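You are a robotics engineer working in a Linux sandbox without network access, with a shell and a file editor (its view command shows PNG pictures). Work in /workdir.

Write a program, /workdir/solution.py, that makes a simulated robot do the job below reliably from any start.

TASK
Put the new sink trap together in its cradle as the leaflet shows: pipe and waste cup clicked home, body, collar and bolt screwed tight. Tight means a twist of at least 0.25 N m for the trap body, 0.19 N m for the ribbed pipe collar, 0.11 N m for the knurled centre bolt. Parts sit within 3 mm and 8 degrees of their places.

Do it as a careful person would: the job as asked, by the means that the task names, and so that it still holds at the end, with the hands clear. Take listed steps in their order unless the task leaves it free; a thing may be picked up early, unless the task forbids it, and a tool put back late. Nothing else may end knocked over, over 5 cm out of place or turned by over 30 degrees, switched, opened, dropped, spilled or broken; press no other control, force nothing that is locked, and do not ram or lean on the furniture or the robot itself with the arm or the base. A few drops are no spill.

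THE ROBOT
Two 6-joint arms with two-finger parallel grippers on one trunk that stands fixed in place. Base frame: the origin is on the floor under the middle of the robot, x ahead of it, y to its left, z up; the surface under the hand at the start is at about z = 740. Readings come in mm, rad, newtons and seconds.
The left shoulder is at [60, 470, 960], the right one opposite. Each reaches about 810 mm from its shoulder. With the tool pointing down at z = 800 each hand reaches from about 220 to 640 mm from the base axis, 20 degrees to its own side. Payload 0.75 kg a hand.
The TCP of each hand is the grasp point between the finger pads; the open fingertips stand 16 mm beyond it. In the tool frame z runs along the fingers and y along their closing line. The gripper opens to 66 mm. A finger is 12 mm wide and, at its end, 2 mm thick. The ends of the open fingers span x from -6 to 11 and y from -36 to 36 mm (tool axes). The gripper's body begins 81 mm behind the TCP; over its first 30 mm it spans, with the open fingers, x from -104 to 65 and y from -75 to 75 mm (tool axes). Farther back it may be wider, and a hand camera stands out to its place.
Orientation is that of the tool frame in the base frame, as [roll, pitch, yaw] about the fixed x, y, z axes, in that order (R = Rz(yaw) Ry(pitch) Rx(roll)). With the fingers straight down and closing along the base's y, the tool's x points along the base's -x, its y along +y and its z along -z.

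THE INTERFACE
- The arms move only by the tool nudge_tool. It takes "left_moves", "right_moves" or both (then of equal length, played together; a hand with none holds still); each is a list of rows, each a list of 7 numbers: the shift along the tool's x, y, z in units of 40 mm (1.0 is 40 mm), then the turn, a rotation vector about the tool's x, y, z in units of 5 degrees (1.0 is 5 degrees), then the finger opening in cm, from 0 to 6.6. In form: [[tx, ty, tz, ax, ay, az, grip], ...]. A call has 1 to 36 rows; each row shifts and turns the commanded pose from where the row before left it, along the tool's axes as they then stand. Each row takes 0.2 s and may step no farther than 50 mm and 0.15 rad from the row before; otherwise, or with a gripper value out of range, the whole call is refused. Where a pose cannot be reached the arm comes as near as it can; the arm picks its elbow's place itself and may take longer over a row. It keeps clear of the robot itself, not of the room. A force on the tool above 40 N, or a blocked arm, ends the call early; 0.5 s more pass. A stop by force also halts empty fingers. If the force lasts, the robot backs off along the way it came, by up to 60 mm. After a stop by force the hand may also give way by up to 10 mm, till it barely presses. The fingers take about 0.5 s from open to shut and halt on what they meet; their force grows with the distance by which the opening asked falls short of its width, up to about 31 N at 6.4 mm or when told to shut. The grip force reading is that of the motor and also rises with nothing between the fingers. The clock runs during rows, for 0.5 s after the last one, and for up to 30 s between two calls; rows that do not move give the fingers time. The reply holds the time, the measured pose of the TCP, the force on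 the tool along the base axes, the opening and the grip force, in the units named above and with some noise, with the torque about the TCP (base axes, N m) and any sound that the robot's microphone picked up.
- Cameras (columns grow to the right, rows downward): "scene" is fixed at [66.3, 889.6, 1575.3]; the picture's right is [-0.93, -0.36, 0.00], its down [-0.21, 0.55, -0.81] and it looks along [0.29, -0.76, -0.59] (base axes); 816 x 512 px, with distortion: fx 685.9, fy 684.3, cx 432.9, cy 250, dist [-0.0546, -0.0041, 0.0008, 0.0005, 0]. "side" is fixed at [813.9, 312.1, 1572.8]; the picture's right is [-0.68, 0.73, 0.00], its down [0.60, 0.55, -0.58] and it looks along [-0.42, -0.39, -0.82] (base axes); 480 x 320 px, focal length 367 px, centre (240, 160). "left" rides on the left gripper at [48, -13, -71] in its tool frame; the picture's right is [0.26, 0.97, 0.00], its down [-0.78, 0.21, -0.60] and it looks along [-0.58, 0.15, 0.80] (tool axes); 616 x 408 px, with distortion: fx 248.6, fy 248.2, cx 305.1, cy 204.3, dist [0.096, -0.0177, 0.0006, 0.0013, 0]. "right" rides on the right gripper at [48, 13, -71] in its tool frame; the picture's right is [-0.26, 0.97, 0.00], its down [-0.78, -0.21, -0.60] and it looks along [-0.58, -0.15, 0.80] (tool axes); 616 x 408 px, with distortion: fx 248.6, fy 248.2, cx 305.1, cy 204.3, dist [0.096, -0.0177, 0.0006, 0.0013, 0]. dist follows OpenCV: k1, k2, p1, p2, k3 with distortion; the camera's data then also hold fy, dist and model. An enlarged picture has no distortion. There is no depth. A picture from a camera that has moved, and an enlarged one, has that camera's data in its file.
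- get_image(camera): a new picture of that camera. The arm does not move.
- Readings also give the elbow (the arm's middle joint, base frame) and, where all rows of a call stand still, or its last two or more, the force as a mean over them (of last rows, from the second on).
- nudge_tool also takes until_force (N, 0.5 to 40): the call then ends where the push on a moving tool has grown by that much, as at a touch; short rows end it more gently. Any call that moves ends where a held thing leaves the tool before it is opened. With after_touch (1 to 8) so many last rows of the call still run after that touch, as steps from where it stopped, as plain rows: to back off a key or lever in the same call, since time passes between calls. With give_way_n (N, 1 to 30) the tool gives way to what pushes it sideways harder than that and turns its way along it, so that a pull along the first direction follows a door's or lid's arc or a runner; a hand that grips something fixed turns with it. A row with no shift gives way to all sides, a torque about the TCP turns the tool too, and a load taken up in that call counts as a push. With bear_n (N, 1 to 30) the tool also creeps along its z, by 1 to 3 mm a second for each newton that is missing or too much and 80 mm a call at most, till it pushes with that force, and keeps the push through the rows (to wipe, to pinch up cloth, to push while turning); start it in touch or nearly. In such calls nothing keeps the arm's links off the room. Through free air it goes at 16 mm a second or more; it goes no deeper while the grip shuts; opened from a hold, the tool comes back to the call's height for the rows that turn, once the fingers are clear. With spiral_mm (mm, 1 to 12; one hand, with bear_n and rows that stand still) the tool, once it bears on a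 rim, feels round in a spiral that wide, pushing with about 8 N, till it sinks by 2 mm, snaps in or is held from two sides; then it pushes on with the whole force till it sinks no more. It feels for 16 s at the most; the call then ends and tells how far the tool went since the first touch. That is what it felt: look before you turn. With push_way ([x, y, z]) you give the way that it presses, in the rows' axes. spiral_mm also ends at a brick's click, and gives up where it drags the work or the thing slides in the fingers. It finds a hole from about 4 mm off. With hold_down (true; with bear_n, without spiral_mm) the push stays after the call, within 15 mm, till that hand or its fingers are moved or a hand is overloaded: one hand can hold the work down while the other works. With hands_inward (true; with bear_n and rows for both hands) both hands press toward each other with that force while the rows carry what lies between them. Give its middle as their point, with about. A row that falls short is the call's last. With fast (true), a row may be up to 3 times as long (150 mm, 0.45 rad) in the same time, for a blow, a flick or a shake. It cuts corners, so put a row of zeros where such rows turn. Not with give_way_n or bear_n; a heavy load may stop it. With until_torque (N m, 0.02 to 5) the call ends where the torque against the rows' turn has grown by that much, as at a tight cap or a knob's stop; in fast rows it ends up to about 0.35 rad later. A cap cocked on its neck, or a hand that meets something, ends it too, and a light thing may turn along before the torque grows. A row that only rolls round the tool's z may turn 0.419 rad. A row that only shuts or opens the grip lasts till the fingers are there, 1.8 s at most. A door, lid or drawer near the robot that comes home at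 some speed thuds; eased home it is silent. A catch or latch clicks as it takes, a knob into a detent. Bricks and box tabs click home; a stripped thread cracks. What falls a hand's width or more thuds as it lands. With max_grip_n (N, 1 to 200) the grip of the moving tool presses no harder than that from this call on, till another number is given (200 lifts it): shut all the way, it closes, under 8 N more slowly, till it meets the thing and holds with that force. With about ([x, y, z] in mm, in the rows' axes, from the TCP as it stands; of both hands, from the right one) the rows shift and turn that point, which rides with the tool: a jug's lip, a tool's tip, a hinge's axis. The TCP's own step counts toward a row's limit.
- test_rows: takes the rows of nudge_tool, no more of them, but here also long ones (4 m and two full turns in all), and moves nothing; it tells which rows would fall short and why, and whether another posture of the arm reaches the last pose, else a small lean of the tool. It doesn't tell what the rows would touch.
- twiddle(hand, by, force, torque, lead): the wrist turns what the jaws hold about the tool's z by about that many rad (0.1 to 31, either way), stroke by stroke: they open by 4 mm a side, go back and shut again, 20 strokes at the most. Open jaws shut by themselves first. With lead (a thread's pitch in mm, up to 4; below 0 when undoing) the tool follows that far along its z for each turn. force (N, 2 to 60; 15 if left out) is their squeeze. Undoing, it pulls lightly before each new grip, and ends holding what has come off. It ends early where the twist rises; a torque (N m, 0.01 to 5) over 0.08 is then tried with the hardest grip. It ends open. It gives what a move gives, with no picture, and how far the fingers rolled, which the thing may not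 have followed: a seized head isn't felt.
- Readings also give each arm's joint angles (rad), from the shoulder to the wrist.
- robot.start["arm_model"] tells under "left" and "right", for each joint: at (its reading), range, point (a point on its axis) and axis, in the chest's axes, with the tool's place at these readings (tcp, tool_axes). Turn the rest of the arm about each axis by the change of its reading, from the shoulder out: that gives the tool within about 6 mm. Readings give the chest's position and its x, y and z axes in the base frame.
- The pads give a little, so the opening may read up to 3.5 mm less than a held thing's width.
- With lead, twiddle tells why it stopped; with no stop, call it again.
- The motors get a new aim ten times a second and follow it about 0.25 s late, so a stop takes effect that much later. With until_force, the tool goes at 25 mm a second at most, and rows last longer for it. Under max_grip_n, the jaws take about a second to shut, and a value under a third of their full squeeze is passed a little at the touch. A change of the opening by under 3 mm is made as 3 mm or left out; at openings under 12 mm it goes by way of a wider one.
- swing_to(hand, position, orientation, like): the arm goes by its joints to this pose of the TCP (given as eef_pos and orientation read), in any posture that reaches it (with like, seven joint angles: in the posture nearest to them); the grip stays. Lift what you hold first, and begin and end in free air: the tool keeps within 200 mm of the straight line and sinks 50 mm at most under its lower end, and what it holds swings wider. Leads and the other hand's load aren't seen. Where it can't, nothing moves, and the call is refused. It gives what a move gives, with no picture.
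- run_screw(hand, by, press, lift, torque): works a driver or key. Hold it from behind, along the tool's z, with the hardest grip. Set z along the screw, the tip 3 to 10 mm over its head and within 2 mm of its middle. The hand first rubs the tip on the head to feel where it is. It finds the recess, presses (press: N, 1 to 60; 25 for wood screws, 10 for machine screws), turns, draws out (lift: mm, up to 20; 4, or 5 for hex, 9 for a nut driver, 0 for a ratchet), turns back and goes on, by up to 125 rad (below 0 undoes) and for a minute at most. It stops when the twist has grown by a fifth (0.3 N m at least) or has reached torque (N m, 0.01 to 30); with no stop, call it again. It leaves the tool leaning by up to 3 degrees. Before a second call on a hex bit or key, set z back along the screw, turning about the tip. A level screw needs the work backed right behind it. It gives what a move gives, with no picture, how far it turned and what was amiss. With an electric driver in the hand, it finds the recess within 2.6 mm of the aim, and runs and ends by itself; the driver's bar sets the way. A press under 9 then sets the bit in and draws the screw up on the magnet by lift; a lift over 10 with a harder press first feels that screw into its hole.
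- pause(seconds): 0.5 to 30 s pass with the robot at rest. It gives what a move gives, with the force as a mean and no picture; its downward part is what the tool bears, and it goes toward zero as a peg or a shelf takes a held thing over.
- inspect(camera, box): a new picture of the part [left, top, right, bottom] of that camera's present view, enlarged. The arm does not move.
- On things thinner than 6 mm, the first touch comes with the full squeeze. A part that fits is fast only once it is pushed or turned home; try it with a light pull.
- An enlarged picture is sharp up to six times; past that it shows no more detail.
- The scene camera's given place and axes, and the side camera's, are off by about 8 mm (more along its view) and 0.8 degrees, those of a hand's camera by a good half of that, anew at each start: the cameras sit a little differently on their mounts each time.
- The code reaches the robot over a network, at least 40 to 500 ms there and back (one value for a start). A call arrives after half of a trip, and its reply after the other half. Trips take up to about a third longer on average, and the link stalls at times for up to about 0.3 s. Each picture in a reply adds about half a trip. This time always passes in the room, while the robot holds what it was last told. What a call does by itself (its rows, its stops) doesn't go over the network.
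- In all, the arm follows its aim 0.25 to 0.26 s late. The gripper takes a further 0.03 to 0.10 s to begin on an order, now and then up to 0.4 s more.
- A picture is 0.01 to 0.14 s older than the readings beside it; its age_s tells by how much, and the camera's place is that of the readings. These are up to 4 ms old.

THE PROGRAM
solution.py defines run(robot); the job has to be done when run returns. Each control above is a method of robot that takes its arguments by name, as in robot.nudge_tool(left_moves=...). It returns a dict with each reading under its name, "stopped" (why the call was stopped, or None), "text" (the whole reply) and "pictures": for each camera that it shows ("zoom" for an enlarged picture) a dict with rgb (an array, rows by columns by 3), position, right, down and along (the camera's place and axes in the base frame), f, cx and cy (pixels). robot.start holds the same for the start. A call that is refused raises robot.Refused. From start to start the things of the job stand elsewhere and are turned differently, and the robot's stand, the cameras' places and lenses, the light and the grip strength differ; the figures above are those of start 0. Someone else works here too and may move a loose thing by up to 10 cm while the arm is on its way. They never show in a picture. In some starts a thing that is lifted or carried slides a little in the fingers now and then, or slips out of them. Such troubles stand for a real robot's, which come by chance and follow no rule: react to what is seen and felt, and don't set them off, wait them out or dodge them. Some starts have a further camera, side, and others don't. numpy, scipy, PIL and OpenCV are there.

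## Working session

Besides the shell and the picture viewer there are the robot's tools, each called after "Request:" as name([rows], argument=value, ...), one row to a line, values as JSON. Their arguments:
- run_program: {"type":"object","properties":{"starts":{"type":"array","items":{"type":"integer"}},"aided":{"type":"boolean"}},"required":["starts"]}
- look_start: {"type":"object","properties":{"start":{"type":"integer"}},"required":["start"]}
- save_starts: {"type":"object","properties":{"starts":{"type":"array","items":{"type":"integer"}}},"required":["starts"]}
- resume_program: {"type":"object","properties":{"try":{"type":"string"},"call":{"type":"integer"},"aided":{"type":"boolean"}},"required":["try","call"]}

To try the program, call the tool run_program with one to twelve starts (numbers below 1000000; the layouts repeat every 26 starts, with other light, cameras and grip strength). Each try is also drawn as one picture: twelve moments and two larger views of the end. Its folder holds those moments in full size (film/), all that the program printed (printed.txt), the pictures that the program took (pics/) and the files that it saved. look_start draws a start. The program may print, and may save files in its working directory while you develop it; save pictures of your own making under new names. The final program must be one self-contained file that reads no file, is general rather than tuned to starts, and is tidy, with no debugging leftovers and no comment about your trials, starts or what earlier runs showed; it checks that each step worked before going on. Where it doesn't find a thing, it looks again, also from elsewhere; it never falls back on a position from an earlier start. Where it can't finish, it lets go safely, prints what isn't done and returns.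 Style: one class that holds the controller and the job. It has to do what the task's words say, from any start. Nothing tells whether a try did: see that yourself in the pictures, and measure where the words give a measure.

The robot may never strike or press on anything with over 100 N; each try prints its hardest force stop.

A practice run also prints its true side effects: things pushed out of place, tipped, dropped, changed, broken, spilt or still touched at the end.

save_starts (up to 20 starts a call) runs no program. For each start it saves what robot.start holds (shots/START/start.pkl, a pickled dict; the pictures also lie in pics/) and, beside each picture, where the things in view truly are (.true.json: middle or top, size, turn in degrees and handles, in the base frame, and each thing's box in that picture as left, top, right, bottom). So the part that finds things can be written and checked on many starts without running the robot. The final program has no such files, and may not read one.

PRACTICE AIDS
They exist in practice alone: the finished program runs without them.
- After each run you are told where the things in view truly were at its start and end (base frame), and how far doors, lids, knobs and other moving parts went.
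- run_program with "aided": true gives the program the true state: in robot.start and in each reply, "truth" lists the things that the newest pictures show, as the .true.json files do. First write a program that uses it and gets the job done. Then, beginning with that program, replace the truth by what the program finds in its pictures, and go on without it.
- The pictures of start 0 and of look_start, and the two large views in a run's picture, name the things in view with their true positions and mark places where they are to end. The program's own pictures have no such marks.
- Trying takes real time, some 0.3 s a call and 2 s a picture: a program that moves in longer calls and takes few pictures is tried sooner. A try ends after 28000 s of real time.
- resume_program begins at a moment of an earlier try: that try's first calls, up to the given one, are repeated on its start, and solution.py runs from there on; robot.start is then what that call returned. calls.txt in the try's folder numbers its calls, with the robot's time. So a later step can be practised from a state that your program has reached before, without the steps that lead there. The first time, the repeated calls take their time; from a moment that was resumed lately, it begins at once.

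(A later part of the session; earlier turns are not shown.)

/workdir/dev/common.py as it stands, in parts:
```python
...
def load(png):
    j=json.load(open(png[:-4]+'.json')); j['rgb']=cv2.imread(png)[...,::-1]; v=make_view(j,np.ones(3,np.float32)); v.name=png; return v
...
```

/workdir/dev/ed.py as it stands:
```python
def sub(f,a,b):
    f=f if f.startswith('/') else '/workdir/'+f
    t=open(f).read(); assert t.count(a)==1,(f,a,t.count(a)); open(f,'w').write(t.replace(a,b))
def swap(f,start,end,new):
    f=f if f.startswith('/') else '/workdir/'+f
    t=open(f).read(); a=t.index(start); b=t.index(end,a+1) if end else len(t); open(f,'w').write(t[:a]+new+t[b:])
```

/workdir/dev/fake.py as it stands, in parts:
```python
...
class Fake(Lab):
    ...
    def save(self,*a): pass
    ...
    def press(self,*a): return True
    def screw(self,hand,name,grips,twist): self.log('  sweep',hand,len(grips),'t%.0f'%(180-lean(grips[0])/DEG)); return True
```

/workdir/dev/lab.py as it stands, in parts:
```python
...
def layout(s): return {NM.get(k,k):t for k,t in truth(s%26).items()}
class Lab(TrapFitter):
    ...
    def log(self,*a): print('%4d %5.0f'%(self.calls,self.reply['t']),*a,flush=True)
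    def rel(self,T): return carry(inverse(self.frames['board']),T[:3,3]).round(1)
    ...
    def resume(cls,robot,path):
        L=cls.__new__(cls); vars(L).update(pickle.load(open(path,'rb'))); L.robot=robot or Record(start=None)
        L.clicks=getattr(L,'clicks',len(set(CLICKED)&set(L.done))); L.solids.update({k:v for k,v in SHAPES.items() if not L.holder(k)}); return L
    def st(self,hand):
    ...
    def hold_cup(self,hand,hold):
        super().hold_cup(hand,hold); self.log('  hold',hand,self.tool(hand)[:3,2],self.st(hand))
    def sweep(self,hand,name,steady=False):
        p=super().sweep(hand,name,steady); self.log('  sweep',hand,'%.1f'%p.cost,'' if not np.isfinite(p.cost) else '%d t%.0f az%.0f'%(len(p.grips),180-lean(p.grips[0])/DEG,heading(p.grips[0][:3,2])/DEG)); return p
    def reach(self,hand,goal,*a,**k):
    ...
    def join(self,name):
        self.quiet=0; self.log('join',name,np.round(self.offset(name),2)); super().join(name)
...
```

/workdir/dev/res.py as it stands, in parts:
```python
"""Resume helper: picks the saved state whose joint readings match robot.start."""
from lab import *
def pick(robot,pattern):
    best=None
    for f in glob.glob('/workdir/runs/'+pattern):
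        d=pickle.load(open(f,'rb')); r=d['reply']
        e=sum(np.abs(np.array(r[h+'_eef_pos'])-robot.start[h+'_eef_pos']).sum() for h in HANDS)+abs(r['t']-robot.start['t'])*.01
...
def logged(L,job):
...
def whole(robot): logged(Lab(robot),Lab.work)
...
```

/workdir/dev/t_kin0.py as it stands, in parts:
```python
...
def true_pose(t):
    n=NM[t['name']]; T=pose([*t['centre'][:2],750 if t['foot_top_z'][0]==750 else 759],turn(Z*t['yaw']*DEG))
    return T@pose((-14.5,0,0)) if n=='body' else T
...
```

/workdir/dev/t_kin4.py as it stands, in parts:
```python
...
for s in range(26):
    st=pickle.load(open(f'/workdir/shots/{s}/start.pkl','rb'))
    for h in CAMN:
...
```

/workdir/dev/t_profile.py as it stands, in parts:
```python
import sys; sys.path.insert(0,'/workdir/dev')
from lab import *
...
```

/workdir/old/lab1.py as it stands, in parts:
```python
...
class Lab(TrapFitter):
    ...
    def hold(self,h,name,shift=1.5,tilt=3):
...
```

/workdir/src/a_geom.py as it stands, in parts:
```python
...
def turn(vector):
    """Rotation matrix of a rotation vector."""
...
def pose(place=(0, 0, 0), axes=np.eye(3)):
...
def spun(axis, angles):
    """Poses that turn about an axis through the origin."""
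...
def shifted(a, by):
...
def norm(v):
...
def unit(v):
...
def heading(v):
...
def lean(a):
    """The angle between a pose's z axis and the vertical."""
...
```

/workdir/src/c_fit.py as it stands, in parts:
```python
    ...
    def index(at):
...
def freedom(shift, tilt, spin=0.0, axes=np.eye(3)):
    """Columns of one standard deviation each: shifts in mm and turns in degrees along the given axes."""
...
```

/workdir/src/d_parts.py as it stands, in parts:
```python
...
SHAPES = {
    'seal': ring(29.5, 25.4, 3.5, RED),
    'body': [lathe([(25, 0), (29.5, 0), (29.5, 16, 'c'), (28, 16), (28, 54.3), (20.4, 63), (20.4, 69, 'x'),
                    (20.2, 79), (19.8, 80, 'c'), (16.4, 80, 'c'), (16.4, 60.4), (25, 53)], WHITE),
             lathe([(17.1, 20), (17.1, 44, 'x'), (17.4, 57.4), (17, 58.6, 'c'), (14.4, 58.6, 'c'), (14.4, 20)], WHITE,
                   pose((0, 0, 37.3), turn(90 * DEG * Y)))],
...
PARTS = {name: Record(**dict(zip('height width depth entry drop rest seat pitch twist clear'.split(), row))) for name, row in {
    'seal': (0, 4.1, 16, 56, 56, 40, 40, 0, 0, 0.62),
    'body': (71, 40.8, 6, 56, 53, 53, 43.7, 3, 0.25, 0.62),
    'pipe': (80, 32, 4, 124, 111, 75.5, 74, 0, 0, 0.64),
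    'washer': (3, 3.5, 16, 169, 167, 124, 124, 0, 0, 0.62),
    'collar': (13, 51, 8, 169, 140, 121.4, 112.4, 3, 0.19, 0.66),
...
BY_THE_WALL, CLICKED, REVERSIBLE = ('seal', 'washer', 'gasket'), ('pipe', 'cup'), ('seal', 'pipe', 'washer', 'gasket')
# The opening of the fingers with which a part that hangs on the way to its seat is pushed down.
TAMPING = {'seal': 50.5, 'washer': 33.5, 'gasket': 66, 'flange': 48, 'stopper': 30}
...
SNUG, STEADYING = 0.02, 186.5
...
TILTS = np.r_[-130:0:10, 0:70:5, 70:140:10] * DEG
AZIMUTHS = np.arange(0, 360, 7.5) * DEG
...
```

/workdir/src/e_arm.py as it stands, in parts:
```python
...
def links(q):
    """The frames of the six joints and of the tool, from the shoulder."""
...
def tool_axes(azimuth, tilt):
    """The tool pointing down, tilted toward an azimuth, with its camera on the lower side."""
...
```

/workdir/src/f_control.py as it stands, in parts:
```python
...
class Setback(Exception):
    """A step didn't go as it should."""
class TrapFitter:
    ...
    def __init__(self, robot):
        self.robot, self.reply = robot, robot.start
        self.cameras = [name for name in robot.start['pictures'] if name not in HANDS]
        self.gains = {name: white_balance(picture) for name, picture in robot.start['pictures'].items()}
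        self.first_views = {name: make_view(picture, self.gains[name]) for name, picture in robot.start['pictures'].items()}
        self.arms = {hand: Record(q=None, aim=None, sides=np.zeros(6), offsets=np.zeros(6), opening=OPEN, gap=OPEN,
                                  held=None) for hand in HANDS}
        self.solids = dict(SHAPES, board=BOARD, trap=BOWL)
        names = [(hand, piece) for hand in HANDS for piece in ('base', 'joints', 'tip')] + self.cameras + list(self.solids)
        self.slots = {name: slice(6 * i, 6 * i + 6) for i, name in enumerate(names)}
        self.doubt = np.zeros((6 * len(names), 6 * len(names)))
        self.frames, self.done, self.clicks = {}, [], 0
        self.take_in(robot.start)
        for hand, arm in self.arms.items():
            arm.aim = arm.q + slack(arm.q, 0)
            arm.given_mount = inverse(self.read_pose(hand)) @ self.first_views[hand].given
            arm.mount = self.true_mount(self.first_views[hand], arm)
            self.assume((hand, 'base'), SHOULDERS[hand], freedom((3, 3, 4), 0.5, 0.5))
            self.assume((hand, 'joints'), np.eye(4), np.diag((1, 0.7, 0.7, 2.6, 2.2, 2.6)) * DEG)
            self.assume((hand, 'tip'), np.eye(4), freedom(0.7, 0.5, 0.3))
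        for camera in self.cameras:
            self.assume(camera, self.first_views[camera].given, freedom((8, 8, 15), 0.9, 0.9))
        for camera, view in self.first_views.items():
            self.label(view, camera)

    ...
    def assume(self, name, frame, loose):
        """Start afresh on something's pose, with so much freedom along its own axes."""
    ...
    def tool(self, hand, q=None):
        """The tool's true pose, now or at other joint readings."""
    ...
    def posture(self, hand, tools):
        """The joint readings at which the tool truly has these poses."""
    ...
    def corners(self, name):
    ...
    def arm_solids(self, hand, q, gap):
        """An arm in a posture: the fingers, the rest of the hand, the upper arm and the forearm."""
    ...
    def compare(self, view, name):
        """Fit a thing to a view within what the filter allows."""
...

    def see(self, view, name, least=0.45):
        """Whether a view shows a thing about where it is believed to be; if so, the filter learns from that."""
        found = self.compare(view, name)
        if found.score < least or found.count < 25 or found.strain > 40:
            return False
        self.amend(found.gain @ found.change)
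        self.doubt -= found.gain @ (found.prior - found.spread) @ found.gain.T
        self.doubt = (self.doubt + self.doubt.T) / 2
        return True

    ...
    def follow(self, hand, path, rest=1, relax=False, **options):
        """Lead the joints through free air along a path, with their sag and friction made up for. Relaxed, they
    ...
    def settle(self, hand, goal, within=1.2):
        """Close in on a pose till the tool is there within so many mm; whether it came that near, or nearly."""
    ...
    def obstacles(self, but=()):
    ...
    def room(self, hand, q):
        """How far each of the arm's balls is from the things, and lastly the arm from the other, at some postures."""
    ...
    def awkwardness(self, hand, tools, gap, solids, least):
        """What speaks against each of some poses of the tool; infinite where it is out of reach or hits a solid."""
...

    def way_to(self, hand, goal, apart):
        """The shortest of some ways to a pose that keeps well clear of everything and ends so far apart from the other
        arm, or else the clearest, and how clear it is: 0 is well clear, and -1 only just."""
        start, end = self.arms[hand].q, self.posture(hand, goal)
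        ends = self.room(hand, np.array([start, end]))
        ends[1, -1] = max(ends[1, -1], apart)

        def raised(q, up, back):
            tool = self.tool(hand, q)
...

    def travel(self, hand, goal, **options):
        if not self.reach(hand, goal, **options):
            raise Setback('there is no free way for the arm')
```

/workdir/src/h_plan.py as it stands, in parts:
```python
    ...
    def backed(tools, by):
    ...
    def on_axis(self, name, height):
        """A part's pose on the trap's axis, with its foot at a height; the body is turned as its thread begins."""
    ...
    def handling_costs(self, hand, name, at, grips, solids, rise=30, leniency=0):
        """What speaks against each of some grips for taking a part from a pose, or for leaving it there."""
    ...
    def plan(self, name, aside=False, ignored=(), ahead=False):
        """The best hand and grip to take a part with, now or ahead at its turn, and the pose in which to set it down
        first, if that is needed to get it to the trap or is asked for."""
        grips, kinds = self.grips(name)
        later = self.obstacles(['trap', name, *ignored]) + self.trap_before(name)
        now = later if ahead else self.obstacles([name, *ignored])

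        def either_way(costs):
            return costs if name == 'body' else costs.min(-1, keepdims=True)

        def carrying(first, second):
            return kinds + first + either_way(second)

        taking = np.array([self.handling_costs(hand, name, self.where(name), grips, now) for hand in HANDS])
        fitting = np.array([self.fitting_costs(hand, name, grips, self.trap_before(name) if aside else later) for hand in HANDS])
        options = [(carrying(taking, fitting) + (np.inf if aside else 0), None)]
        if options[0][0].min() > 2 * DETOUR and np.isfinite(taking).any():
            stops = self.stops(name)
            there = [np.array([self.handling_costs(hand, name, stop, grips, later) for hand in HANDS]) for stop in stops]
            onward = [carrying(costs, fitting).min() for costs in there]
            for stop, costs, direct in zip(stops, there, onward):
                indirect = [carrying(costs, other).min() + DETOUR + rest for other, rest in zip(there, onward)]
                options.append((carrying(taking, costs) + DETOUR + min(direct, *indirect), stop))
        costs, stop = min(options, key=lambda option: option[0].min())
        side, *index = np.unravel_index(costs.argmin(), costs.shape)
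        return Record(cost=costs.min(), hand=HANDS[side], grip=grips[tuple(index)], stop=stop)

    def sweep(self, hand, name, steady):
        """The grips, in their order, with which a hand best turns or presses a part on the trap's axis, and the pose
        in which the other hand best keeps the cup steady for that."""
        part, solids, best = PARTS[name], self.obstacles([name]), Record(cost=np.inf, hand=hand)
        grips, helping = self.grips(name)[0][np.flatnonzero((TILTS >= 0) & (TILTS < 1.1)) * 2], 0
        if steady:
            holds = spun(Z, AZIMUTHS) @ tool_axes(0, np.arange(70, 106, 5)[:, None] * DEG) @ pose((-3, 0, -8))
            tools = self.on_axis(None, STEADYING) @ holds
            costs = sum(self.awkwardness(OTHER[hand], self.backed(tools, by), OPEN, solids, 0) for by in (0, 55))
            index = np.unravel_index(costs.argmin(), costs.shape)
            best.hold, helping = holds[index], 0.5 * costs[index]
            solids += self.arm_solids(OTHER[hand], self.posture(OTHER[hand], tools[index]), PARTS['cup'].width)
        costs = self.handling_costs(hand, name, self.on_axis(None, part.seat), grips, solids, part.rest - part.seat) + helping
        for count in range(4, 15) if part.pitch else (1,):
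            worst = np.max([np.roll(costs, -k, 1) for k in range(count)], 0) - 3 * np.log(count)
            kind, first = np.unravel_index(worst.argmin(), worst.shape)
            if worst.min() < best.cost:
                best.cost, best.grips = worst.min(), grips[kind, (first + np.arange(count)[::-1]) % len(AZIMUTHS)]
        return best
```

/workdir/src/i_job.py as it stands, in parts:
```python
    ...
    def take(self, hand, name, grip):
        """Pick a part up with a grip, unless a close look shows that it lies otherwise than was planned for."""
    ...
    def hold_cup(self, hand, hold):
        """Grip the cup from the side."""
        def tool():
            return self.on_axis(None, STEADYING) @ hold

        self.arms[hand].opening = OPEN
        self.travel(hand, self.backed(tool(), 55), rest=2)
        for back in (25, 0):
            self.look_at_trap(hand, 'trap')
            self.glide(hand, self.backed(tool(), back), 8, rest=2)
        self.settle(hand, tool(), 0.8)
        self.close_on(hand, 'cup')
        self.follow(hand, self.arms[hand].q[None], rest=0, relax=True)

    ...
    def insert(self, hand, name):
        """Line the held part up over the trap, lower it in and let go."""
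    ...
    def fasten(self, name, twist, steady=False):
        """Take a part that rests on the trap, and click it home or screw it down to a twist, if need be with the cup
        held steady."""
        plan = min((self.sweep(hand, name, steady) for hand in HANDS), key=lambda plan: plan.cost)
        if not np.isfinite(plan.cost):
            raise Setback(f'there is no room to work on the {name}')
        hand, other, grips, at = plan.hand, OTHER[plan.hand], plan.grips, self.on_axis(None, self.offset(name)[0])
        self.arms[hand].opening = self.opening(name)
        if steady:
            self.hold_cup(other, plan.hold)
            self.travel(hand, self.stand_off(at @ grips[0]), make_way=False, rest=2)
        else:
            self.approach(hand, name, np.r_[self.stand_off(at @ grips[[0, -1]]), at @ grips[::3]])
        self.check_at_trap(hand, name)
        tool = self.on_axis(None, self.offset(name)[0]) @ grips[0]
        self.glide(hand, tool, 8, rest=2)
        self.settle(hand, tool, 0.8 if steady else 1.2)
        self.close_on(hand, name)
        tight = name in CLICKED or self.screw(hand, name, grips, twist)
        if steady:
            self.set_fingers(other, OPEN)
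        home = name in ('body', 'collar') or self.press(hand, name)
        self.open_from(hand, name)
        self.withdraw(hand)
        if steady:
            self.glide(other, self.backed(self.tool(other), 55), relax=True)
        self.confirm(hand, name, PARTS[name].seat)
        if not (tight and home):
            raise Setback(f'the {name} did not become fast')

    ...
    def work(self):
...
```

```bash
cd /workdir; cat > /tmp/e3.py <<'EOF'
import sys; sys.path.insert(0,'/workdir/dev')
from ed import *
H='/workdir/src/h_plan.py'; J='/workdir/src/i_job.py'; D='/workdir/src/d_parts.py'; C='/workdir/src/f_control.py'; B='/workdir/dev/lab.py'
sub(C,'''    def see(self, view, name, least=0.45):
        """Whether a view shows a thing about where it is believed to be; if so, the filter learns from that."""
        found = self.compare(view, name)
        if found.score < least or''','''    def see(self, view, name, least=0.45):
        """Whether a view shows a thing about where it is believed to be; if so, the filter learns from that."""
        found = self.compare(view, name)
        if found.score < least - 0.1 * (name in MIRRORING) or''')
sub(D,"# The opening of the fingers with","# The outlines of these parts fade where they mirror what lies behind them.\nMIRRORING = ('flange', 'stopper')\n# The opening of the fingers with")
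sub(J,"self.settle(hand, tool(), 0.8)","self.settle(hand, tool())")
EOF
python /tmp/e3.py; cat > dev/t_fake.py <<'EOF'
import sys; sys.path.insert(0,'/workdir/dev')
from fake import *
import io,contextlib
class R: 
    class Refused(Exception): pass
for s in map(int,sys.argv[1:]):
    r=R(); r.start=pickle.load(open(f'/workdir/shots/{s}/start.pkl','rb')); t0=time.process_time()
    L=Fake(r); lay=layout(s)
    def fb():
        b=lay['trap']; yaw=(lay['board']['yaw']+90)*DEG
        L.assume('board',pose((*b['centre'][:2],750),turn(yaw*Z)),freedom(1,0)); L.assume('trap',L.frames['board'],freedom(1,0))
    def sv(names):
        for n in names:
            t=lay[n]; A=turn(t['yaw']*DEG*Z)@turn(t['tilt']*DEG*Y) 
            if n=='body' and t['tilt']>30: A=turn(t['yaw']*DEG*Z)@turn(t['tilt']*DEG*X)
            mid=SHAPES[n][0].middle+(14.5*X if n=='body' else 0)
            L.assume(n,pose(np.array(t['centre'])-A@mid,A),freedom(1,1))
            L.frames[n][2,3]+=t['foot_top_z'][0]-L.corners(n)[:,2].min()
    L.find_board=fb; L.survey=sv; L.find=lambda n:None
    buf=io.StringIO()
    with contextlib.redirect_stdout(buf): L.work()
    ls=buf.getvalue().split('\n'); open(f'/tmp/fake_{s}.txt','w').write(buf.getvalue())
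    print(s,'cpu%d'%(time.process_time()-t0),' | '.join(l[11:].replace(' (False,) {}','').replace('plan ','') if l[:4].strip().isdigit() else l for l in ls if ('ASIDE' in l or 'NOWAY' in l or ('plan' in l and '(False,) {}' in l and ('via' in l or 'NONE' in l or float(l.split()[-2])>8)) or (l and not l[:4].strip().isdigit())))[:600],flush=True)
EOF
ls shots | tr '\n' ' '; (python dev/t_fake.py $(seq 0 12) > /tmp/fa.txt 2>&1 &); timeout 570 python dev/t_fake.py $(seq 13 25) > /tmp/fb.txt 2>&1; cat /tmp/fa.txt /tmp/fb.txt
```

```text
0 1 10 11 12 13 14 15 16 17 18 19 2 20 21 22 23 24 25 3 4 5 6 7 8 9 0 cpu25 The trap is put together.
1 cpu55 Setback: there is no room to work on the bolt. | Setback: there is no room to work on the bolt. | Setback: there is no room to work on the bolt. | Setback: there is no room to work on the bolt. | Setback: there is no room to work on the bolt. | Setback: there is no room to work on the bolt. | Setback: there is no room to work on the bolt. | Setback: there is no room to work on the bolt. | Giving up: the bolt could not be dealt with. | Not done: bolt, stopper.
2 cpu47 The trap is put together.
3 cpu53 ASIDE bolt | The trap is put together.
4 cpu45 The trap is put together.
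5 cpu42 ASIDE pipe | The trap is put together.
6 cpu183 ASIDE stopper | body left 17.6 t80 via(-47,284 lying) | body right 8.7 t-50 via(-165,-315) | The trap is put together.
7 cpu40 The trap is put together.
8 cpu33 Setback: there is no room to work on the bolt. | Setback: there is no room to work on the bolt. | Setback: there is no room to work on the bolt. | Setback: there is no room to work on the bolt. | Setback: there is no room to work on the bolt. | Setback: there is no room to work on the bolt. | Setback: there is no room to work on the bolt. | Setback: there is no room to work on the bolt. | Giving up: the bolt could not be dealt with. | Not done: bolt, stopper.
9 cpu36 The trap is put together.
13 cpu42 ASIDE pipe | The trap is put together.
14 cpu36 The trap is put together.
15 cpu33 The trap is put together.
16 cpu33 The trap is put together.
17 cpu67   NOWAY right [88.  35.1 83.1] | Setback: there is no free way for the arm. |   NOWAY right [88.  35.1 83.1] | Setback: there is no free way for the arm. |   NOWAY right [88.  35.1 83.1] | Setback: there is no free way for the arm. |   NOWAY right [88.  35.1 83.1] | Setback: there is no free way for the arm. |   NOWAY right [88.  35.1 83.1] | Setback: there is no free way for the arm. |   NOWAY right [88.  35.1 83.1] | Setback: there is no free way for the arm. |   NOWAY right [88.  35.1 83.1] | Setback: there is no free way for the arm. |   NOWAY right [88.  35.1 83.1] | Setback: there is no 
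18 cpu42 The trap is put together.
19 cpu72 ASIDE pipe |   NOWAY right [ -6.   -3.4 253.2] | Setback: there is no free way for the arm. | The trap is put together.
20 cpu60 ASIDE bolt | Setback: there is no room to work on the bolt. | Setback: there is no room to work on the bolt. | Setback: there is no room to work on the bolt. | Setback: there is no room to work on the bolt. | Setback: there is no room to work on the bolt. | Setback: there is no room to work on the bolt. | Setback: there is no room to work on the bolt. | Setback: there is no room to work on the bolt. | Giving up: the bolt could not be dealt with. | Not done: bolt, stopper.
21 cpu35 The trap is put together.
22 cpu26 The trap is put together.
23 cpu34 Setback: there is no room to work on the bolt. | Setback: there is no room to work on the bolt. | Setback: there is no room to work on the bolt. | Setback: there is no room to work on the bolt. | Setback: there is no room to work on the bolt. | Setback: there is no room to work on the bolt. | Setback: there is no room to work on the bolt. | Setback: there is no room to work on the bolt. | Giving up: the bolt could not be dealt with. | Not done: bolt, stopper.
24 cpu30 The trap is put together.
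25 cpu41 The trap is put together.
```

```bash
cd /workdir; cat /tmp/fa.txt | tail -3 | cut -c1-200; python - <<'EOF'
import sys; sys.path.insert(0,'/workdir/dev')
from lab import *
print([(s,*map(int,layout(s)['trap']['centre'][:2]),int(layout(s)['board']['yaw'])) for s in range(26)])
EOF
grep -h -A3 "===== bolt" /tmp/fake_1.txt | head -3;  for s in $(seq 0 25); do echo $s $(sed -n '/===== bolt/,/join bolt/p' /tmp/fake_$s.txt | grep "sweep\|hold" | head -6 | cut -c14-50 | sed 's/sweep//;s/gap.*//' | tr '\n' '|'); done; grep -B6 -m1 NOWAY /tmp/fake_17.txt; grep -B4 -A6 -m1 NOWAY /tmp/fake_19.txt
```

```text
7 cpu40 The trap is put together.
8 cpu33 Setback: there is no room to work on the bolt. | Setback: there is no room to work on the bolt. | Setback: there is no room to work on the bolt. | Setback: there is no room to work on the bolt
9 cpu36 The trap is put together.
[(0, 525, -5, -90), (1, 525, 45, -90), (2, 525, -5, -90), (3, 525, -5, -90), (4, 475, 45, -90), (5, 525, -5, -90), (6, 525, -105, -90), (7, 475, -105, -90), (8, 525, 45, -90), (9, 525, -5, -90), (10, 525, 95, -90), (11, 525, -5, -90), (12, 525, 95, -90), (13, 525, 95, -90), (14, 525, -55, -90), (15, 525, -5, -90), (16, 525, -5, -90), (17, 475, -155, -90), (18, 525, 95, -90), (19, 525, 95, -90), (20, 525, 45, -90), (21, 525, -55, -90), (22, 525, -5, -90), (23, 525, 45, -90), (24, 525, -105, -90), (25, 475, 95, -90)]
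  84     0 ===== bolt
  84     0 plan bolt (False,) {} right 3.3 t45
  92     0   open right bolt at [  0.    0.  183.5] gap 66.0 gf 0 F [0.2, 0.3, 0.6] Tz 0.01 tcp [ -3.  -3. 225.]
0 left -5.8 13 t50 az0| right -5.9 13 t50 az90| right 13 t50| left -3.9 10 t45 az-15| right inf |hold right [ 0. 0.94 -0.34] |
1 left -6.5 14 t45 az7| right -4.7 10 t50 az82| left 14 t45| left inf | right inf | left -6.5 14 t45 az7|
2 left -5.8 13 t50 az0| right -5.9 13 t50 az90| right 13 t50| left -3.9 10 t45 az-15| right inf |hold right [ 0. 0.94 -0.34] |
3 left -5.8 13 t50 az0| right -5.9 13 t50 az90| right 13 t50| left -3.9 10 t45 az-15| right inf |hold right [ 0. 0.94 -0.34] |
4 left -6.7 14 t30 az0| right -5.9 13 t50 az98| left 14 t30| left -5.0 14 t40 az-15| right inf |hold right [ 0. 0.94 -0.34] |
5 left -5.8 13 t50 az0| right -5.9 13 t50 az90| right 13 t50| left -3.9 10 t45 az-15| right inf |hold right [ 0. 0.94 -0.34] |
6 left -3.0 7 t60 az-30| right -6.7 14 t30 az90| right 14 t30| left inf | right -4.2 12 t35 az105|hold left [ 0.24 -0.91 -0.34] |
7 left -4.4 9 t55 az-22| right -6.7 14 t15 az90| right 14 t15| left inf | right -5.1 14 t40 az120|hold left [ 0.12 -0.93 -0.34] |
8 left -6.5 14 t45 az7| right -4.7 10 t50 az82| left 14 t45| left inf | right inf | left -6.5 14 t45 az7|
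9 left -5.8 13 t50 az0| right -5.9 13 t50 az90| right 13 t50| left -3.9 10 t45 az-15| right inf |hold right [ 0. 0.94 -0.34] |
10
11
12
13 left -6.6 14 t30 az7| right -3.4 8 t60 az75| left 14 t30| left -4.2 12 t40 az-22| right -1.9 7 t60 az75|hold right [ 0.24 0.91 -0.34] |
14 left -4.8 10 t55 az-15| right -6.6 14 t40 az90| right 14 t40| left inf | right -4.0 11 t40 az98|hold left [ 0.24 -0.91 -0.34] |
15 left -5.8 13 t50 az0| right -5.9 13 t50 az90| right 13 t50| left -3.9 10 t45 az-15| right inf |hold right [ 0. 0.94 -0.34] |
16 left -5.8 13 t50 az0| right -5.9 13 t50 az90| right 13 t50| left -3.9 10 t45 az-15| right inf |hold right [ 0. 0.94 -0.34] |
17
18 left -6.6 14 t30 az7| right -3.4 8 t60 az75| left 14 t30| left -4.2 12 t40 az-22| right -1.9 7 t60 az75|hold right [ 0.24 0.91 -0.34] |
19 left -6.6 14 t30 az7| right -3.4 8 t60 az75| left 14 t30| left -4.2 12 t40 az-22| right -1.9 7 t60 az75|hold right [ 0.24 0.91 -0.34] |
20 left -6.5 14 t45 az7| right -4.7 10 t50 az82| left 14 t45| left inf | right inf | left -6.5 14 t45 az7|
21 left -4.8 10 t55 az-15| right -6.6 14 t40 az90| right 14 t40| left inf | right -4.0 11 t40 az98|hold left [ 0.24 -0.91 -0.34] |
22 left -5.8 13 t50 az0| right -5.9 13 t50 az90| right 13 t50| left -3.9 10 t45 az-15| right inf |hold right [ 0. 0.94 -0.34] |
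23 left -6.5 14 t45 az7| right -4.7 10 t50 az82| left 14 t45| left inf | right inf | left -6.5 14 t45 az7|
24 left -3.0 7 t60 az-30| right -6.7 14 t30 az90| right 14 t30| left inf | right -4.2 12 t35 az105|hold left [ 0.24 -0.91 -0.34] |
25 left -6.7 14 t20 az7| right -4.6 10 t55 az90| left 14 t20| left -5.1 14 t40 az-22| right -3.3 10 t55 az90|hold right [ 0.12 0.93 -0.34] |
  77     0 ===== flange
  77     0 plan flange (False,) {} right 3.5 t5
  84     0   open right flange at [ -0.  -0. 192.] gap 66.0 gf 0 F [0.8, -0.2, 0.1] Tz 0.03 tcp [  1.7   1.3 215. ]
  85     0 join flange [187.7   0.    0. ]
  85     0 ===== bolt
  85     0 plan bolt (False,) {} right 6.0 t40
  86     0   NOWAY right [88.  35.1 83.1]
  90     0   open right flange at [  0.   0. 192.] gap 65.9 gf 0 F [-0.3, -0.3, 0.1] Tz -0.02 tcp [ -4.6  -4.6 213. ]
  91     0 join flange [187.7   0.    0. ]
  91     0 ===== bolt
  91     0 plan bolt (False,) {} right 6.3 t65
  96     0   NOWAY right [ -6.   -3.4 253.2]
Setback: there is no free way for the arm.
  96     0 RECOVER bolt
  97     0 ===== bolt
 100     0   open right bolt at [  0.   -0.  183.5] gap 65.9 gf 0 F [-0.3, -0.3, 0.1] Tz -0.02 tcp [ -6.   -3.4 223. ]
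 101     0   sweep left -6.6 14 t30 az7
 101     0   sweep right -3.4 8 t60 az75sed: can't read /tmp/fake_10.txt: No such file or directory
sed: can't read /tmp/fake_11.txt: No such file or directory
sed: can't read /tmp/fake_12.txt: No such file or directory
```

```bash
cd /workdir; cat > /tmp/t6.py <<'EOF'
import sys; sys.path.insert(0,'/workdir/dev')
import fake; from fake import *
old=Fake.reach
def reach(self,hand,goal,*a,**k):
    ok=old(self,hand,goal,*a,**k)
    if not ok:
        path,sp=self.way_to(hand,goal,0); r=self.room(hand,np.r_[[self.arms[hand].q],path])
        print('spare',sp,'q',self.arms[hand].q,path[-1],file=sys.stderr)
        for q,row in zip(np.r_[[self.arms[hand].q],path],r): print(self.rel(self.tool(hand,q)),row.argmin(),len(row),row.min().round(1),file=sys.stderr)
        Lab.save(self,'/tmp/noway_%s.pkl'%sys.argv[1],goal=goal,gh=hand); sys.exit()
    return ok
Fake.reach=reach
exec(open('/workdir/dev/t_fake.py').read())
EOF
python /tmp/t6.py 17 & python /tmp/t6.py 19 2>/tmp/e19.txt; wait; cat /tmp/e19.txt; cat /tmp/fa.txt | tail -3 | cut -c1-200
```

```text
spare -1.022646507604925 q [ 0.65  1.1   0.95  1.54  0.48 -1.78] [ 1.    0.83  0.85 -0.89  0.56  1.02]
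[ 48.4 -56.4  68.5] 16 108 1.7
[ 48.9 -54.8  93.9] 14 108 4.5
[ 49.1 -54.3 119.1] 14 108 17.9
[ 48.9 -54.9 143.9] 74 108 29.7
[ 48.4 -56.4 168.5] 8 108 31.2
[ 39.7 -54.6 167.9] 8 108 25.2
[ 31.5 -53.5 167.4] 8 108 20.8
[ 23.8 -53.  167.2] 8 108 17.8
[ 16.6 -53.  167.4] 8 108 16.2
[  9.9 -53.4 167.9] 8 108 15.7
[  3.7 -54.3 168.8] 8 108 16.0
[ -2.  -55.6 170.1] 8 108 17.1
[ -7.3 -57.2 172. ] 81 108 18.2
[-12.  -59.  174.3] 81 108 19.2
[-16.4 -61.  177.2] 81 108 20.8
[-20.3 -63.1 180.6] 81 108 23.0
[-23.9 -65.3 184.6] 51 108 25.6
[-27.1 -67.5 189.3] 0 108 28.8
[-30.1 -69.7 194.5] 0 108 31.9
[-32.9 -71.9 200.3] 51 108 34.5
[-35.5 -73.9 206.8] 0 108 36.7
[-37.9 -75.8 213.9] 0 108 39.3
[-40.3 -77.4 221.5] 0 108 42.9
[-42.7 -78.9 229.8] 0 108 47.8
[-45.2 -80.1 238.6] 61 108 53.5
[-47.8 -81.1 247.9] 61 108 56.9
[-50.6 -81.8 257.8] 0 108 60.0
[-53.6 -82.2 268.1] 0 108 60.0
[-56.9 -82.3 278.8] 0 108 60.0
[-60.6 -82.1 290. ] 0 108 60.0
[-64.7 -81.6 301.4] 0 108 60.0
[-69.3 -80.9 313.2] 0 108 60.0
[-57.1 -65.4 306.3] 0 108 60.0
[-45.6 -50.9 298. ] 0 108 60.0
[-34.6 -37.3 288.4] 71 108 49.0
[-24.3 -24.9 277.7] 71 108 36.4
[-14.7 -13.6 266. ] 76 108 24.8
[ -6.   -3.4 253.2] 72 108 21.0
Traceback (most recent call last):
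  File "/tmp/t6.py", line 13, in <module>
    exec(open('/workdir/dev/t_fake.py').read())
    ~~~~^^^^^^^^^^^^^^^^^^^^^^^^^^^^^^^^^^^^^^^
  File "<string>", line 21, in <module>
  File "/tmp/all_src_1000.py", line 1896, in work
    self.persist(name, lambda: self.install(name))
    ~~~~~~~~~~~~^^^^^^^^^^^^^^^^^^^^^^^^^^^^^^^^^^
  File "/tmp/all_src_1000.py", line 1874, in persist
    return step()
  File "/tmp/all_src_1000.py", line 1896, in <lambda>
    self.persist(name, lambda: self.install(name))
                               ~~~~~~~~~~~~^^^^^^
  File "/workdir/dev/lab.py", line 59, in install
    self.quiet=0; self.tries=getattr(self,'tries',0)+1; self.save('at_%04d_%s.pkl'%(self.calls,name)); self.log('=====',name); super().install(name)
                                                                                                                               ~~~~~~~~~~~~~~~^^^^^^
  File "/tmp/all_src_1000.py", line 1814, in install
    self.insert(self.holder(name), name)
    ~~~~~~~~~~~^^^^^^^^^^^^^^^^^^^^^^^^^
  File "/tmp/all_src_1000.py", line 1639, in insert
    self.approach(hand, name, [tool_at(part.entry + 24), tool_at(part.drop), self.stand_off(tool_at(part.entry))])
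    ~~~~~~~~~~~~~^^^^^^^^^^^^^^^^^^^^^^^^^^^^^^^^^^^^^^^^^^^^^^^^^^^^^^^^^^^^^^^^^^^^^^^^^^^^^^^^^^^^^^^^^^^^^^^^^
  File "/tmp/all_src_1000.py", line 1606, in approach
    self.travel(hand, tools[0], rest=2, relax=True)
    ~~~~~~~~~~~^^^^^^^^^^^^^^^^^^^^^^^^^^^^^^^^^^^^
  File "/tmp/all_src_1000.py", line 1162, in travel
    if not self.reach(hand, goal, **options):
           ~~~~~~~~~~^^^^^^^^^^^^^^^^^^^^^^^
  File "/tmp/t6.py", line 10, in reach
    Lab.save(self,'/tmp/noway_%s.pkl'%sys.argv[1],goal=goal,gh=hand); sys.exit()
    ~~~~~~~~^^^^^^^^^^^^^^^^^^^^^^^^^^^^^^^^^^^^^^^^^^^^^^^^^^^^^^^^
  File "/workdir/dev/lab.py", line 33, in save
    def save(self,path,**more): pickle.dump(dict(self.state(),**more),open(path,'wb'))
                                ~~~~~~~~~~~^^^^^^^^^^^^^^^^^^^^^^^^^^^^^^^^^^^^^^^^^^^
_pickle.PicklingError: Can't pickle <function <lambda> at 0x7f61ebc4fec0>: attribute lookup <lambda> on __main__ failed
10 cpu28 The trap is put together.
11 cpu21 The trap is put together.
12 cpu26 The trap is put together.spare -1.3425567877611129 q [ 0.65  0.53  0.96  0.    1.56 -0.01] [ 0.4   1.1   0.65  0.71  1.38 -1.63]
[  0.1   0.1 260. ] 2 58 42.3
[  4.4   3.7 256. ] 3 58 36.8
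[  8.8   7.1 252.2] 3 58 31.8
[ 13.3  10.3 248.9] 3 58 27.7
[ 17.9  13.2 245.8] 3 58 25.2
[ 22.5  15.8 243. ] 3 58 25.0
[ 27.2  18.1 240.6] 3 58 27.2
[ 32.   20.  238.4] 2 58 27.5
[ 36.8  21.5 236.6] 2 58 25.6
[ 41.6  22.6 235.1] 2 58 23.9
[ 46.4  23.2 233.9] 2 58 22.1
[ 51.2  23.4 232.9] 2 58 20.4
[ 55.9  23.1 232.2] 2 58 18.7
[ 60.6  22.4 231.8] 2 58 17.1
[ 65.2  21.1 231.6] 2 58 15.7
[ 71.4  25.4 207.8] 10 58 6.5
[ 76.6  28.9 183.6] 16 58 7.3
[ 80.9  31.7 158.9] 24 58 6.5
[ 84.3  33.6 133.9] 24 58 8.6
[ 86.6  34.8 108.6] 42 58 15.5
[88.  35.1 83.1] 24 58 14.5
Traceback (most recent call last):
  File "/tmp/t6.py", line 13, in <module>
    exec(open('/workdir/dev/t_fake.py').read())
    ~~~~^^^^^^^^^^^^^^^^^^^^^^^^^^^^^^^^^^^^^^^
  File "<string>", line 21, in <module>
  File "/tmp/all_src_1000.py", line 1896, in work
    self.persist(name, lambda: self.install(name))
    ~~~~~~~~~~~~^^^^^^^^^^^^^^^^^^^^^^^^^^^^^^^^^^
  File "/tmp/all_src_1000.py", line 1874, in persist
    return step()
  File "/tmp/all_src_1000.py", line 1896, in <lambda>
    self.persist(name, lambda: self.install(name))
                               ~~~~~~~~~~~~^^^^^^
  File "/workdir/dev/lab.py", line 59, in install
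    self.quiet=0; self.tries=getattr(self,'tries',0)+1; self.save('at_%04d_%s.pkl'%(self.calls,name)); self.log('=====',name); super().install(name)
                                                                                                                               ~~~~~~~~~~~~~~~^^^^^^
  File "/tmp/all_src_1000.py", line 1813, in install
    self.fetch(name)
    ~~~~~~~~~~^^^^^^
  File "/tmp/all_src_1000.py", line 1563, in fetch
    self.take(plan.hand, name, plan.grip)
    ~~~~~~~~~^^^^^^^^^^^^^^^^^^^^^^^^^^^^
  File "/tmp/all_src_1000.py", line 1493, in take
    self.travel(hand, self.stand_off(self.frames[name] @ grip), rest=2)
    ~~~~~~~~~~~^^^^^^^^^^^^^^^^^^^^^^^^^^^^^^^^^^^^^^^^^^^^^^^^^^^^^^^^
  File "/tmp/all_src_1000.py", line 1162, in travel
    if not self.reach(hand, goal, **options):
           ~~~~~~~~~~^^^^^^^^^^^^^^^^^^^^^^^
  File "/tmp/t6.py", line 10, in reach
    Lab.save(self,'/tmp/noway_%s.pkl'%sys.argv[1],goal=goal,gh=hand); sys.exit()
    ~~~~~~~~^^^^^^^^^^^^^^^^^^^^^^^^^^^^^^^^^^^^^^^^^^^^^^^^^^^^^^^^
  File "/workdir/dev/lab.py", line 33, in save
    def save(self,path,**more): pickle.dump(dict(self.state(),**more),open(path,'wb'))
                                ~~~~~~~~~~~^^^^^^^^^^^^^^^^^^^^^^^^^^^^^^^^^^^^^^^^^^^
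_pickle.PicklingError: Can't pickle <function <lambda> at 0x7f40e27ebec0>: attribute lookup <lambda> on __main__ failed
```

```bash
cd /workdir; cat > /tmp/e4.py <<'EOF'
import sys; sys.path.insert(0,'/workdir/dev')
from ed import *
H='/workdir/src/h_plan.py'; J='/workdir/src/i_job.py'; D='/workdir/src/d_parts.py'; C='/workdir/src/f_control.py'; B='/workdir/dev/lab.py'
swap(C,'    def way_to(self, hand, goal, apart):','    def travel(self','''    def way_via(self, hand, corners, ends):
        """The way through some postures, and how clear it is, given the room at its ends: 0 is well clear of
        everything, and -1 only just."""
        pieces = [corners[:1]]
        for a, b in zip(corners, corners[1:]):
            places = links(np.linspace(a, b, 12))[6][:, :3, 3]
            count = np.ceil(max(norm(np.diff(places, axis=0)).sum() / 26, np.abs(b - a).max() / 0.1))
            pieces.append(np.linspace(a, b, int(count) + 1)[1:])
        path = np.concatenate(pieces)
        places = self.tool(hand, path)[:, None, :3, 3]
        wanted = np.minimum(30, np.minimum(*(ends[k] + 0.2 * norm(places - places[k]) for k in (0, -1))))
        spare = ((self.room(hand, path) - wanted) / (4 + 0.45 * np.maximum(wanted, 0))).min(1)[min(1, len(path) - 1):]
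        return Record(path=path[-len(spare):], corners=corners, spare=spare.min(),
                      cost=(np.minimum(spare, 0) ** 2).sum() + 0.02 * len(path))

    def way_to(self, hand, goal, apart):
        """A short and clear way to a pose that should lie so far apart from the other arm. Ways that rise at their
        ends are tried first; if none of them will do, the clearest is bent at random till it does."""
        start, end = self.arms[hand].q, self.posture(hand, goal)
        ends = self.room(hand, np.array([start, end]))
        ends[1, -1] = max(ends[1, -1], apart)

        def raised(q, up, back):
            tool = self.tool(hand, q)
            inward = unit((SHOULDERS[hand][:3, 3] - tool[:3, 3]) * (1, 1, 0))
            return np.clip(self.posture(hand, shifted(tool, up * Z + back * inward)), LOWEST, HIGHEST) if up else q

        lifts = ((0, 0), (50, 0), (100, 0), (170, 20), (250, 50), (60, 100), (160, 150), (280, 180))
        routes = [np.array([start, raised(start, *a), raised(end, *b), end]) for a in lifts for b in lifts]
        ways = []
        for corners in sorted(routes, key=lambda corners: norm(np.diff(self.tool(hand, corners)[:, :3, 3], axis=0)).sum()):
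            ways.append(self.way_via(hand, corners, ends))
            if ways[-1].spare > -0.1:
                return ways[-1]
        best = max(ways, key=lambda way: way.spare)
        bent = self.way_via(hand, np.r_[[start], best.path[np.arange(1, 4) * len(best.path) // 4], [end]], ends)
        for _ in range(200):
            if max(best.spare, bent.spare) > -0.5:
                break
            corners, k = bent.corners.copy(), self.random.integers(1, 4)
            corners[k] = np.clip(corners[k] + self.random.normal(size=6) * self.random.uniform(0.02, 0.15), LOWEST, HIGHEST)
            bent = min(bent, self.way_via(hand, corners, ends), key=lambda way: way.cost)
        return max(best, bent, key=lambda way: way.spare)

    def reach(self, hand, goal, make_way=True, **options):
        """Go to a pose if there is a clear way to it; the other arm may have to make way."""
        way, other = self.way_to(hand, goal, 15 * make_way), OTHER[hand]
        if make_way and way.spare < -0.1 and norm(self.tool(other)[:3, 3] - PARKED[other][:3, 3]) > 20:
            self.reach(other, PARKED[other], make_way=False, relax=True)
            way = self.way_to(hand, goal, 0)
        if way.spare > -1 and not self.follow(hand, way.path, **options):
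            raise Setback('the arm was held up on its way')
        return way.spare > -1

''')
sub(C,"self.frames, self.done, self.clicks = {}, [], 0","self.frames, self.done, self.clicks, self.failed_grips = {}, [], 0, []\n        self.random = np.random.default_rng(0)")
swap(H,'    def sweep(self, hand, name, steady):',None,'''    def cup_holds(self, hand):
        """Poses from which a hand can keep the cup steady, each with what speaks against it and the room it takes."""
        holds = (spun(Z, AZIMUTHS[::2]) @ tool_axes(0, np.array([70, 82, 94])[:, None] * DEG)).reshape(-1, 4, 4) @ pose((-3, 0, -8))
        tools = self.on_axis(None, STEADYING) @ holds
        costs = sum(self.awkwardness(hand, self.backed(tools, by), OPEN, self.obstacles(), 0) for by in (0, 55)) / 4
        return [Record(pose=holds[k], cost=costs[k], solids=self.arm_solids(hand, self.posture(hand, tools[k]), OPEN))
                for k in np.argsort(costs)[:24] if np.isfinite(costs[k])]

    def sweep(self, hand, name, hold=None):
        """The grips, in their order, with which a hand best turns or presses a part on the trap's axis, perhaps while
        the other has a hold on the cup."""
        part, best = PARTS[name], Record(cost=np.inf, hand=hand, hold=hold)
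        grips = self.grips(name)[0][np.flatnonzero((TILTS >= 0) & (TILTS < 1.1)) * 2]
        solids = self.obstacles([name]) + (hold.solids if hold else [])
        costs = self.handling_costs(hand, name, self.on_axis(None, part.seat), grips, solids, part.rest - part.seat)
        for count in range(4, 9 if hold else 15) if part.pitch else (1,):
            worst = np.max([np.roll(costs, -k, 1) for k in range(count)], 0) - 3 * np.log(count) + (hold.cost if hold else 0)
            kind, first = np.unravel_index(worst.argmin(), worst.shape)
            if worst.min() < best.cost:
                best.cost, best.grips = worst.min(), grips[kind, (first + np.arange(count)[::-1]) % len(AZIMUTHS)]
        return best
''')
sub(J,'''        plan = min((self.sweep(hand, name, steady) for hand in HANDS), key=lambda plan: plan.cost)
        if not np.isfinite(plan.cost):''','''        plans = [self.sweep(hand, name, hold) for hand in HANDS for hold in (self.cup_holds(OTHER[hand]) if steady else [None])]
        plan = min(plans, key=lambda plan: plan.cost, default=Record(cost=np.inf))
        if not np.isfinite(plan.cost):''')
sub(J,"self.hold_cup(other, plan.hold)","self.hold_cup(other, plan.hold.pose)")
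sub(J,'''            self.take(plan.hand, name, plan.grip)
''','''            self.failed_grips.append((name, plan.hand, plan.grip[:3, 2]))
            self.take(plan.hand, name, plan.grip)
            self.failed_grips.pop()
''')
sub(H,'''        fitting = np.array(''','''        for hand, way in (entry[1:] for entry in self.failed_grips if entry[0] == name):
            taking[HANDS.index(hand)] += 2 * np.exp(-(norm(grips[..., :3, 2] - way) / 0.3) ** 2)
        fitting = np.array(''')
sub(B,'''    def sweep(self,hand,name,steady=False):
        p=super().sweep(hand,name,steady);''','''    def sweep(self,hand,name,hold=None):
        p=super().sweep(hand,name,hold)
        if hold: return p
       ''')
sub(B,"L.clicks=getattr","L.failed_grips=getattr(L,'failed_grips',[]); L.random=np.random.default_rng(0); L.clicks=getattr")
sub('/workdir/dev/fake.py',"'t%.0f'%(180-lean(grips[0])/DEG))","'t%.0f az%.0f'%(180-lean(grips[0])/DEG,heading(grips[0][:3,2])/DEG),'apart %.0f'%(25+self.room(hand,self.posture(hand,self.on_axis(None,PARTS[name].seat)@grips))[:,-1].min()))")
EOF
python /tmp/e4.py; sed -n '/def sweep/,/def reach/p' dev/lab.py; (python dev/t_fake.py 1 17 0 > /tmp/fa.txt 2>&1 &); timeout 570 python dev/t_fake.py 19 24 10 7 > /tmp/fb.txt 2>&1; cat /tmp/fa.txt /tmp/fb.txt | cut -c1-300; for s in 1 17 0 19 24 10 7; do echo $s $(sed -n '/===== bolt/,/join bolt/p' /tmp/fake_$s.txt | grep "apart\|hold" | head -6 | cut -c14-50 | sed 's/sweep//;s/gap.*//' | tr '\n' '|'); done
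```

```text
    def sweep(self,hand,name,hold=None):
        p=super().sweep(hand,name,hold)
        if hold: return p
        self.log('  sweep',hand,'%.1f'%p.cost,'' if not np.isfinite(p.cost) else '%d t%.0f az%.0f'%(len(p.grips),180-lean(p.grips[0])/DEG,heading(p.grips[0][:3,2])/DEG)); return p
    def reach(self,hand,goal,*a,**k):
1 cpu68 The trap is put together.
17 cpu54 The trap is put together.
0 cpu42 The trap is put together.
19 cpu87 ASIDE pipe | The trap is put together.
24 cpu41 The trap is put together.
10 cpu45 The trap is put together.
7 cpu49 The trap is put together.
1 left 14 t45 az7 apart 46|hold right [ 0.26 0.96 -0.14] | left 8 t35 az-22 apart 13|
17 right 14 t10 az82 apart 92|hold left [ 0.26 -0.96 -0.14] | right 8 t25 az90 apart 17|
0 right 13 t50 az90 apart 61|hold left [-0. -0.99 -0.14] | right 8 t40 az75 apart 16|
19 left 14 t30 az7 apart 70|hold right [ 0.26 0.96 -0.14] | left 8 t30 az-30 apart 15|
24 right 14 t30 az90 apart 38|hold left [ 0.26 -0.96 -0.14] | right 8 t30 az82 apart 15|
10 left 14 t30 az7 apart 64|hold right [ 0.26 0.96 -0.14] | left 8 t30 az-30 apart 15|
7 right 14 t15 az90 apart 94|hold left [ 0. -0.99 -0.14] | right 8 t25 az75 apart 17|
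```

```bash
cd /workdir; cat > solution.py <<'EOF'
import sys; sys.path.insert(0,'/workdir/dev')
from res import *
def run(robot): whole(robot)
EOF
```

```text
(no output)
```

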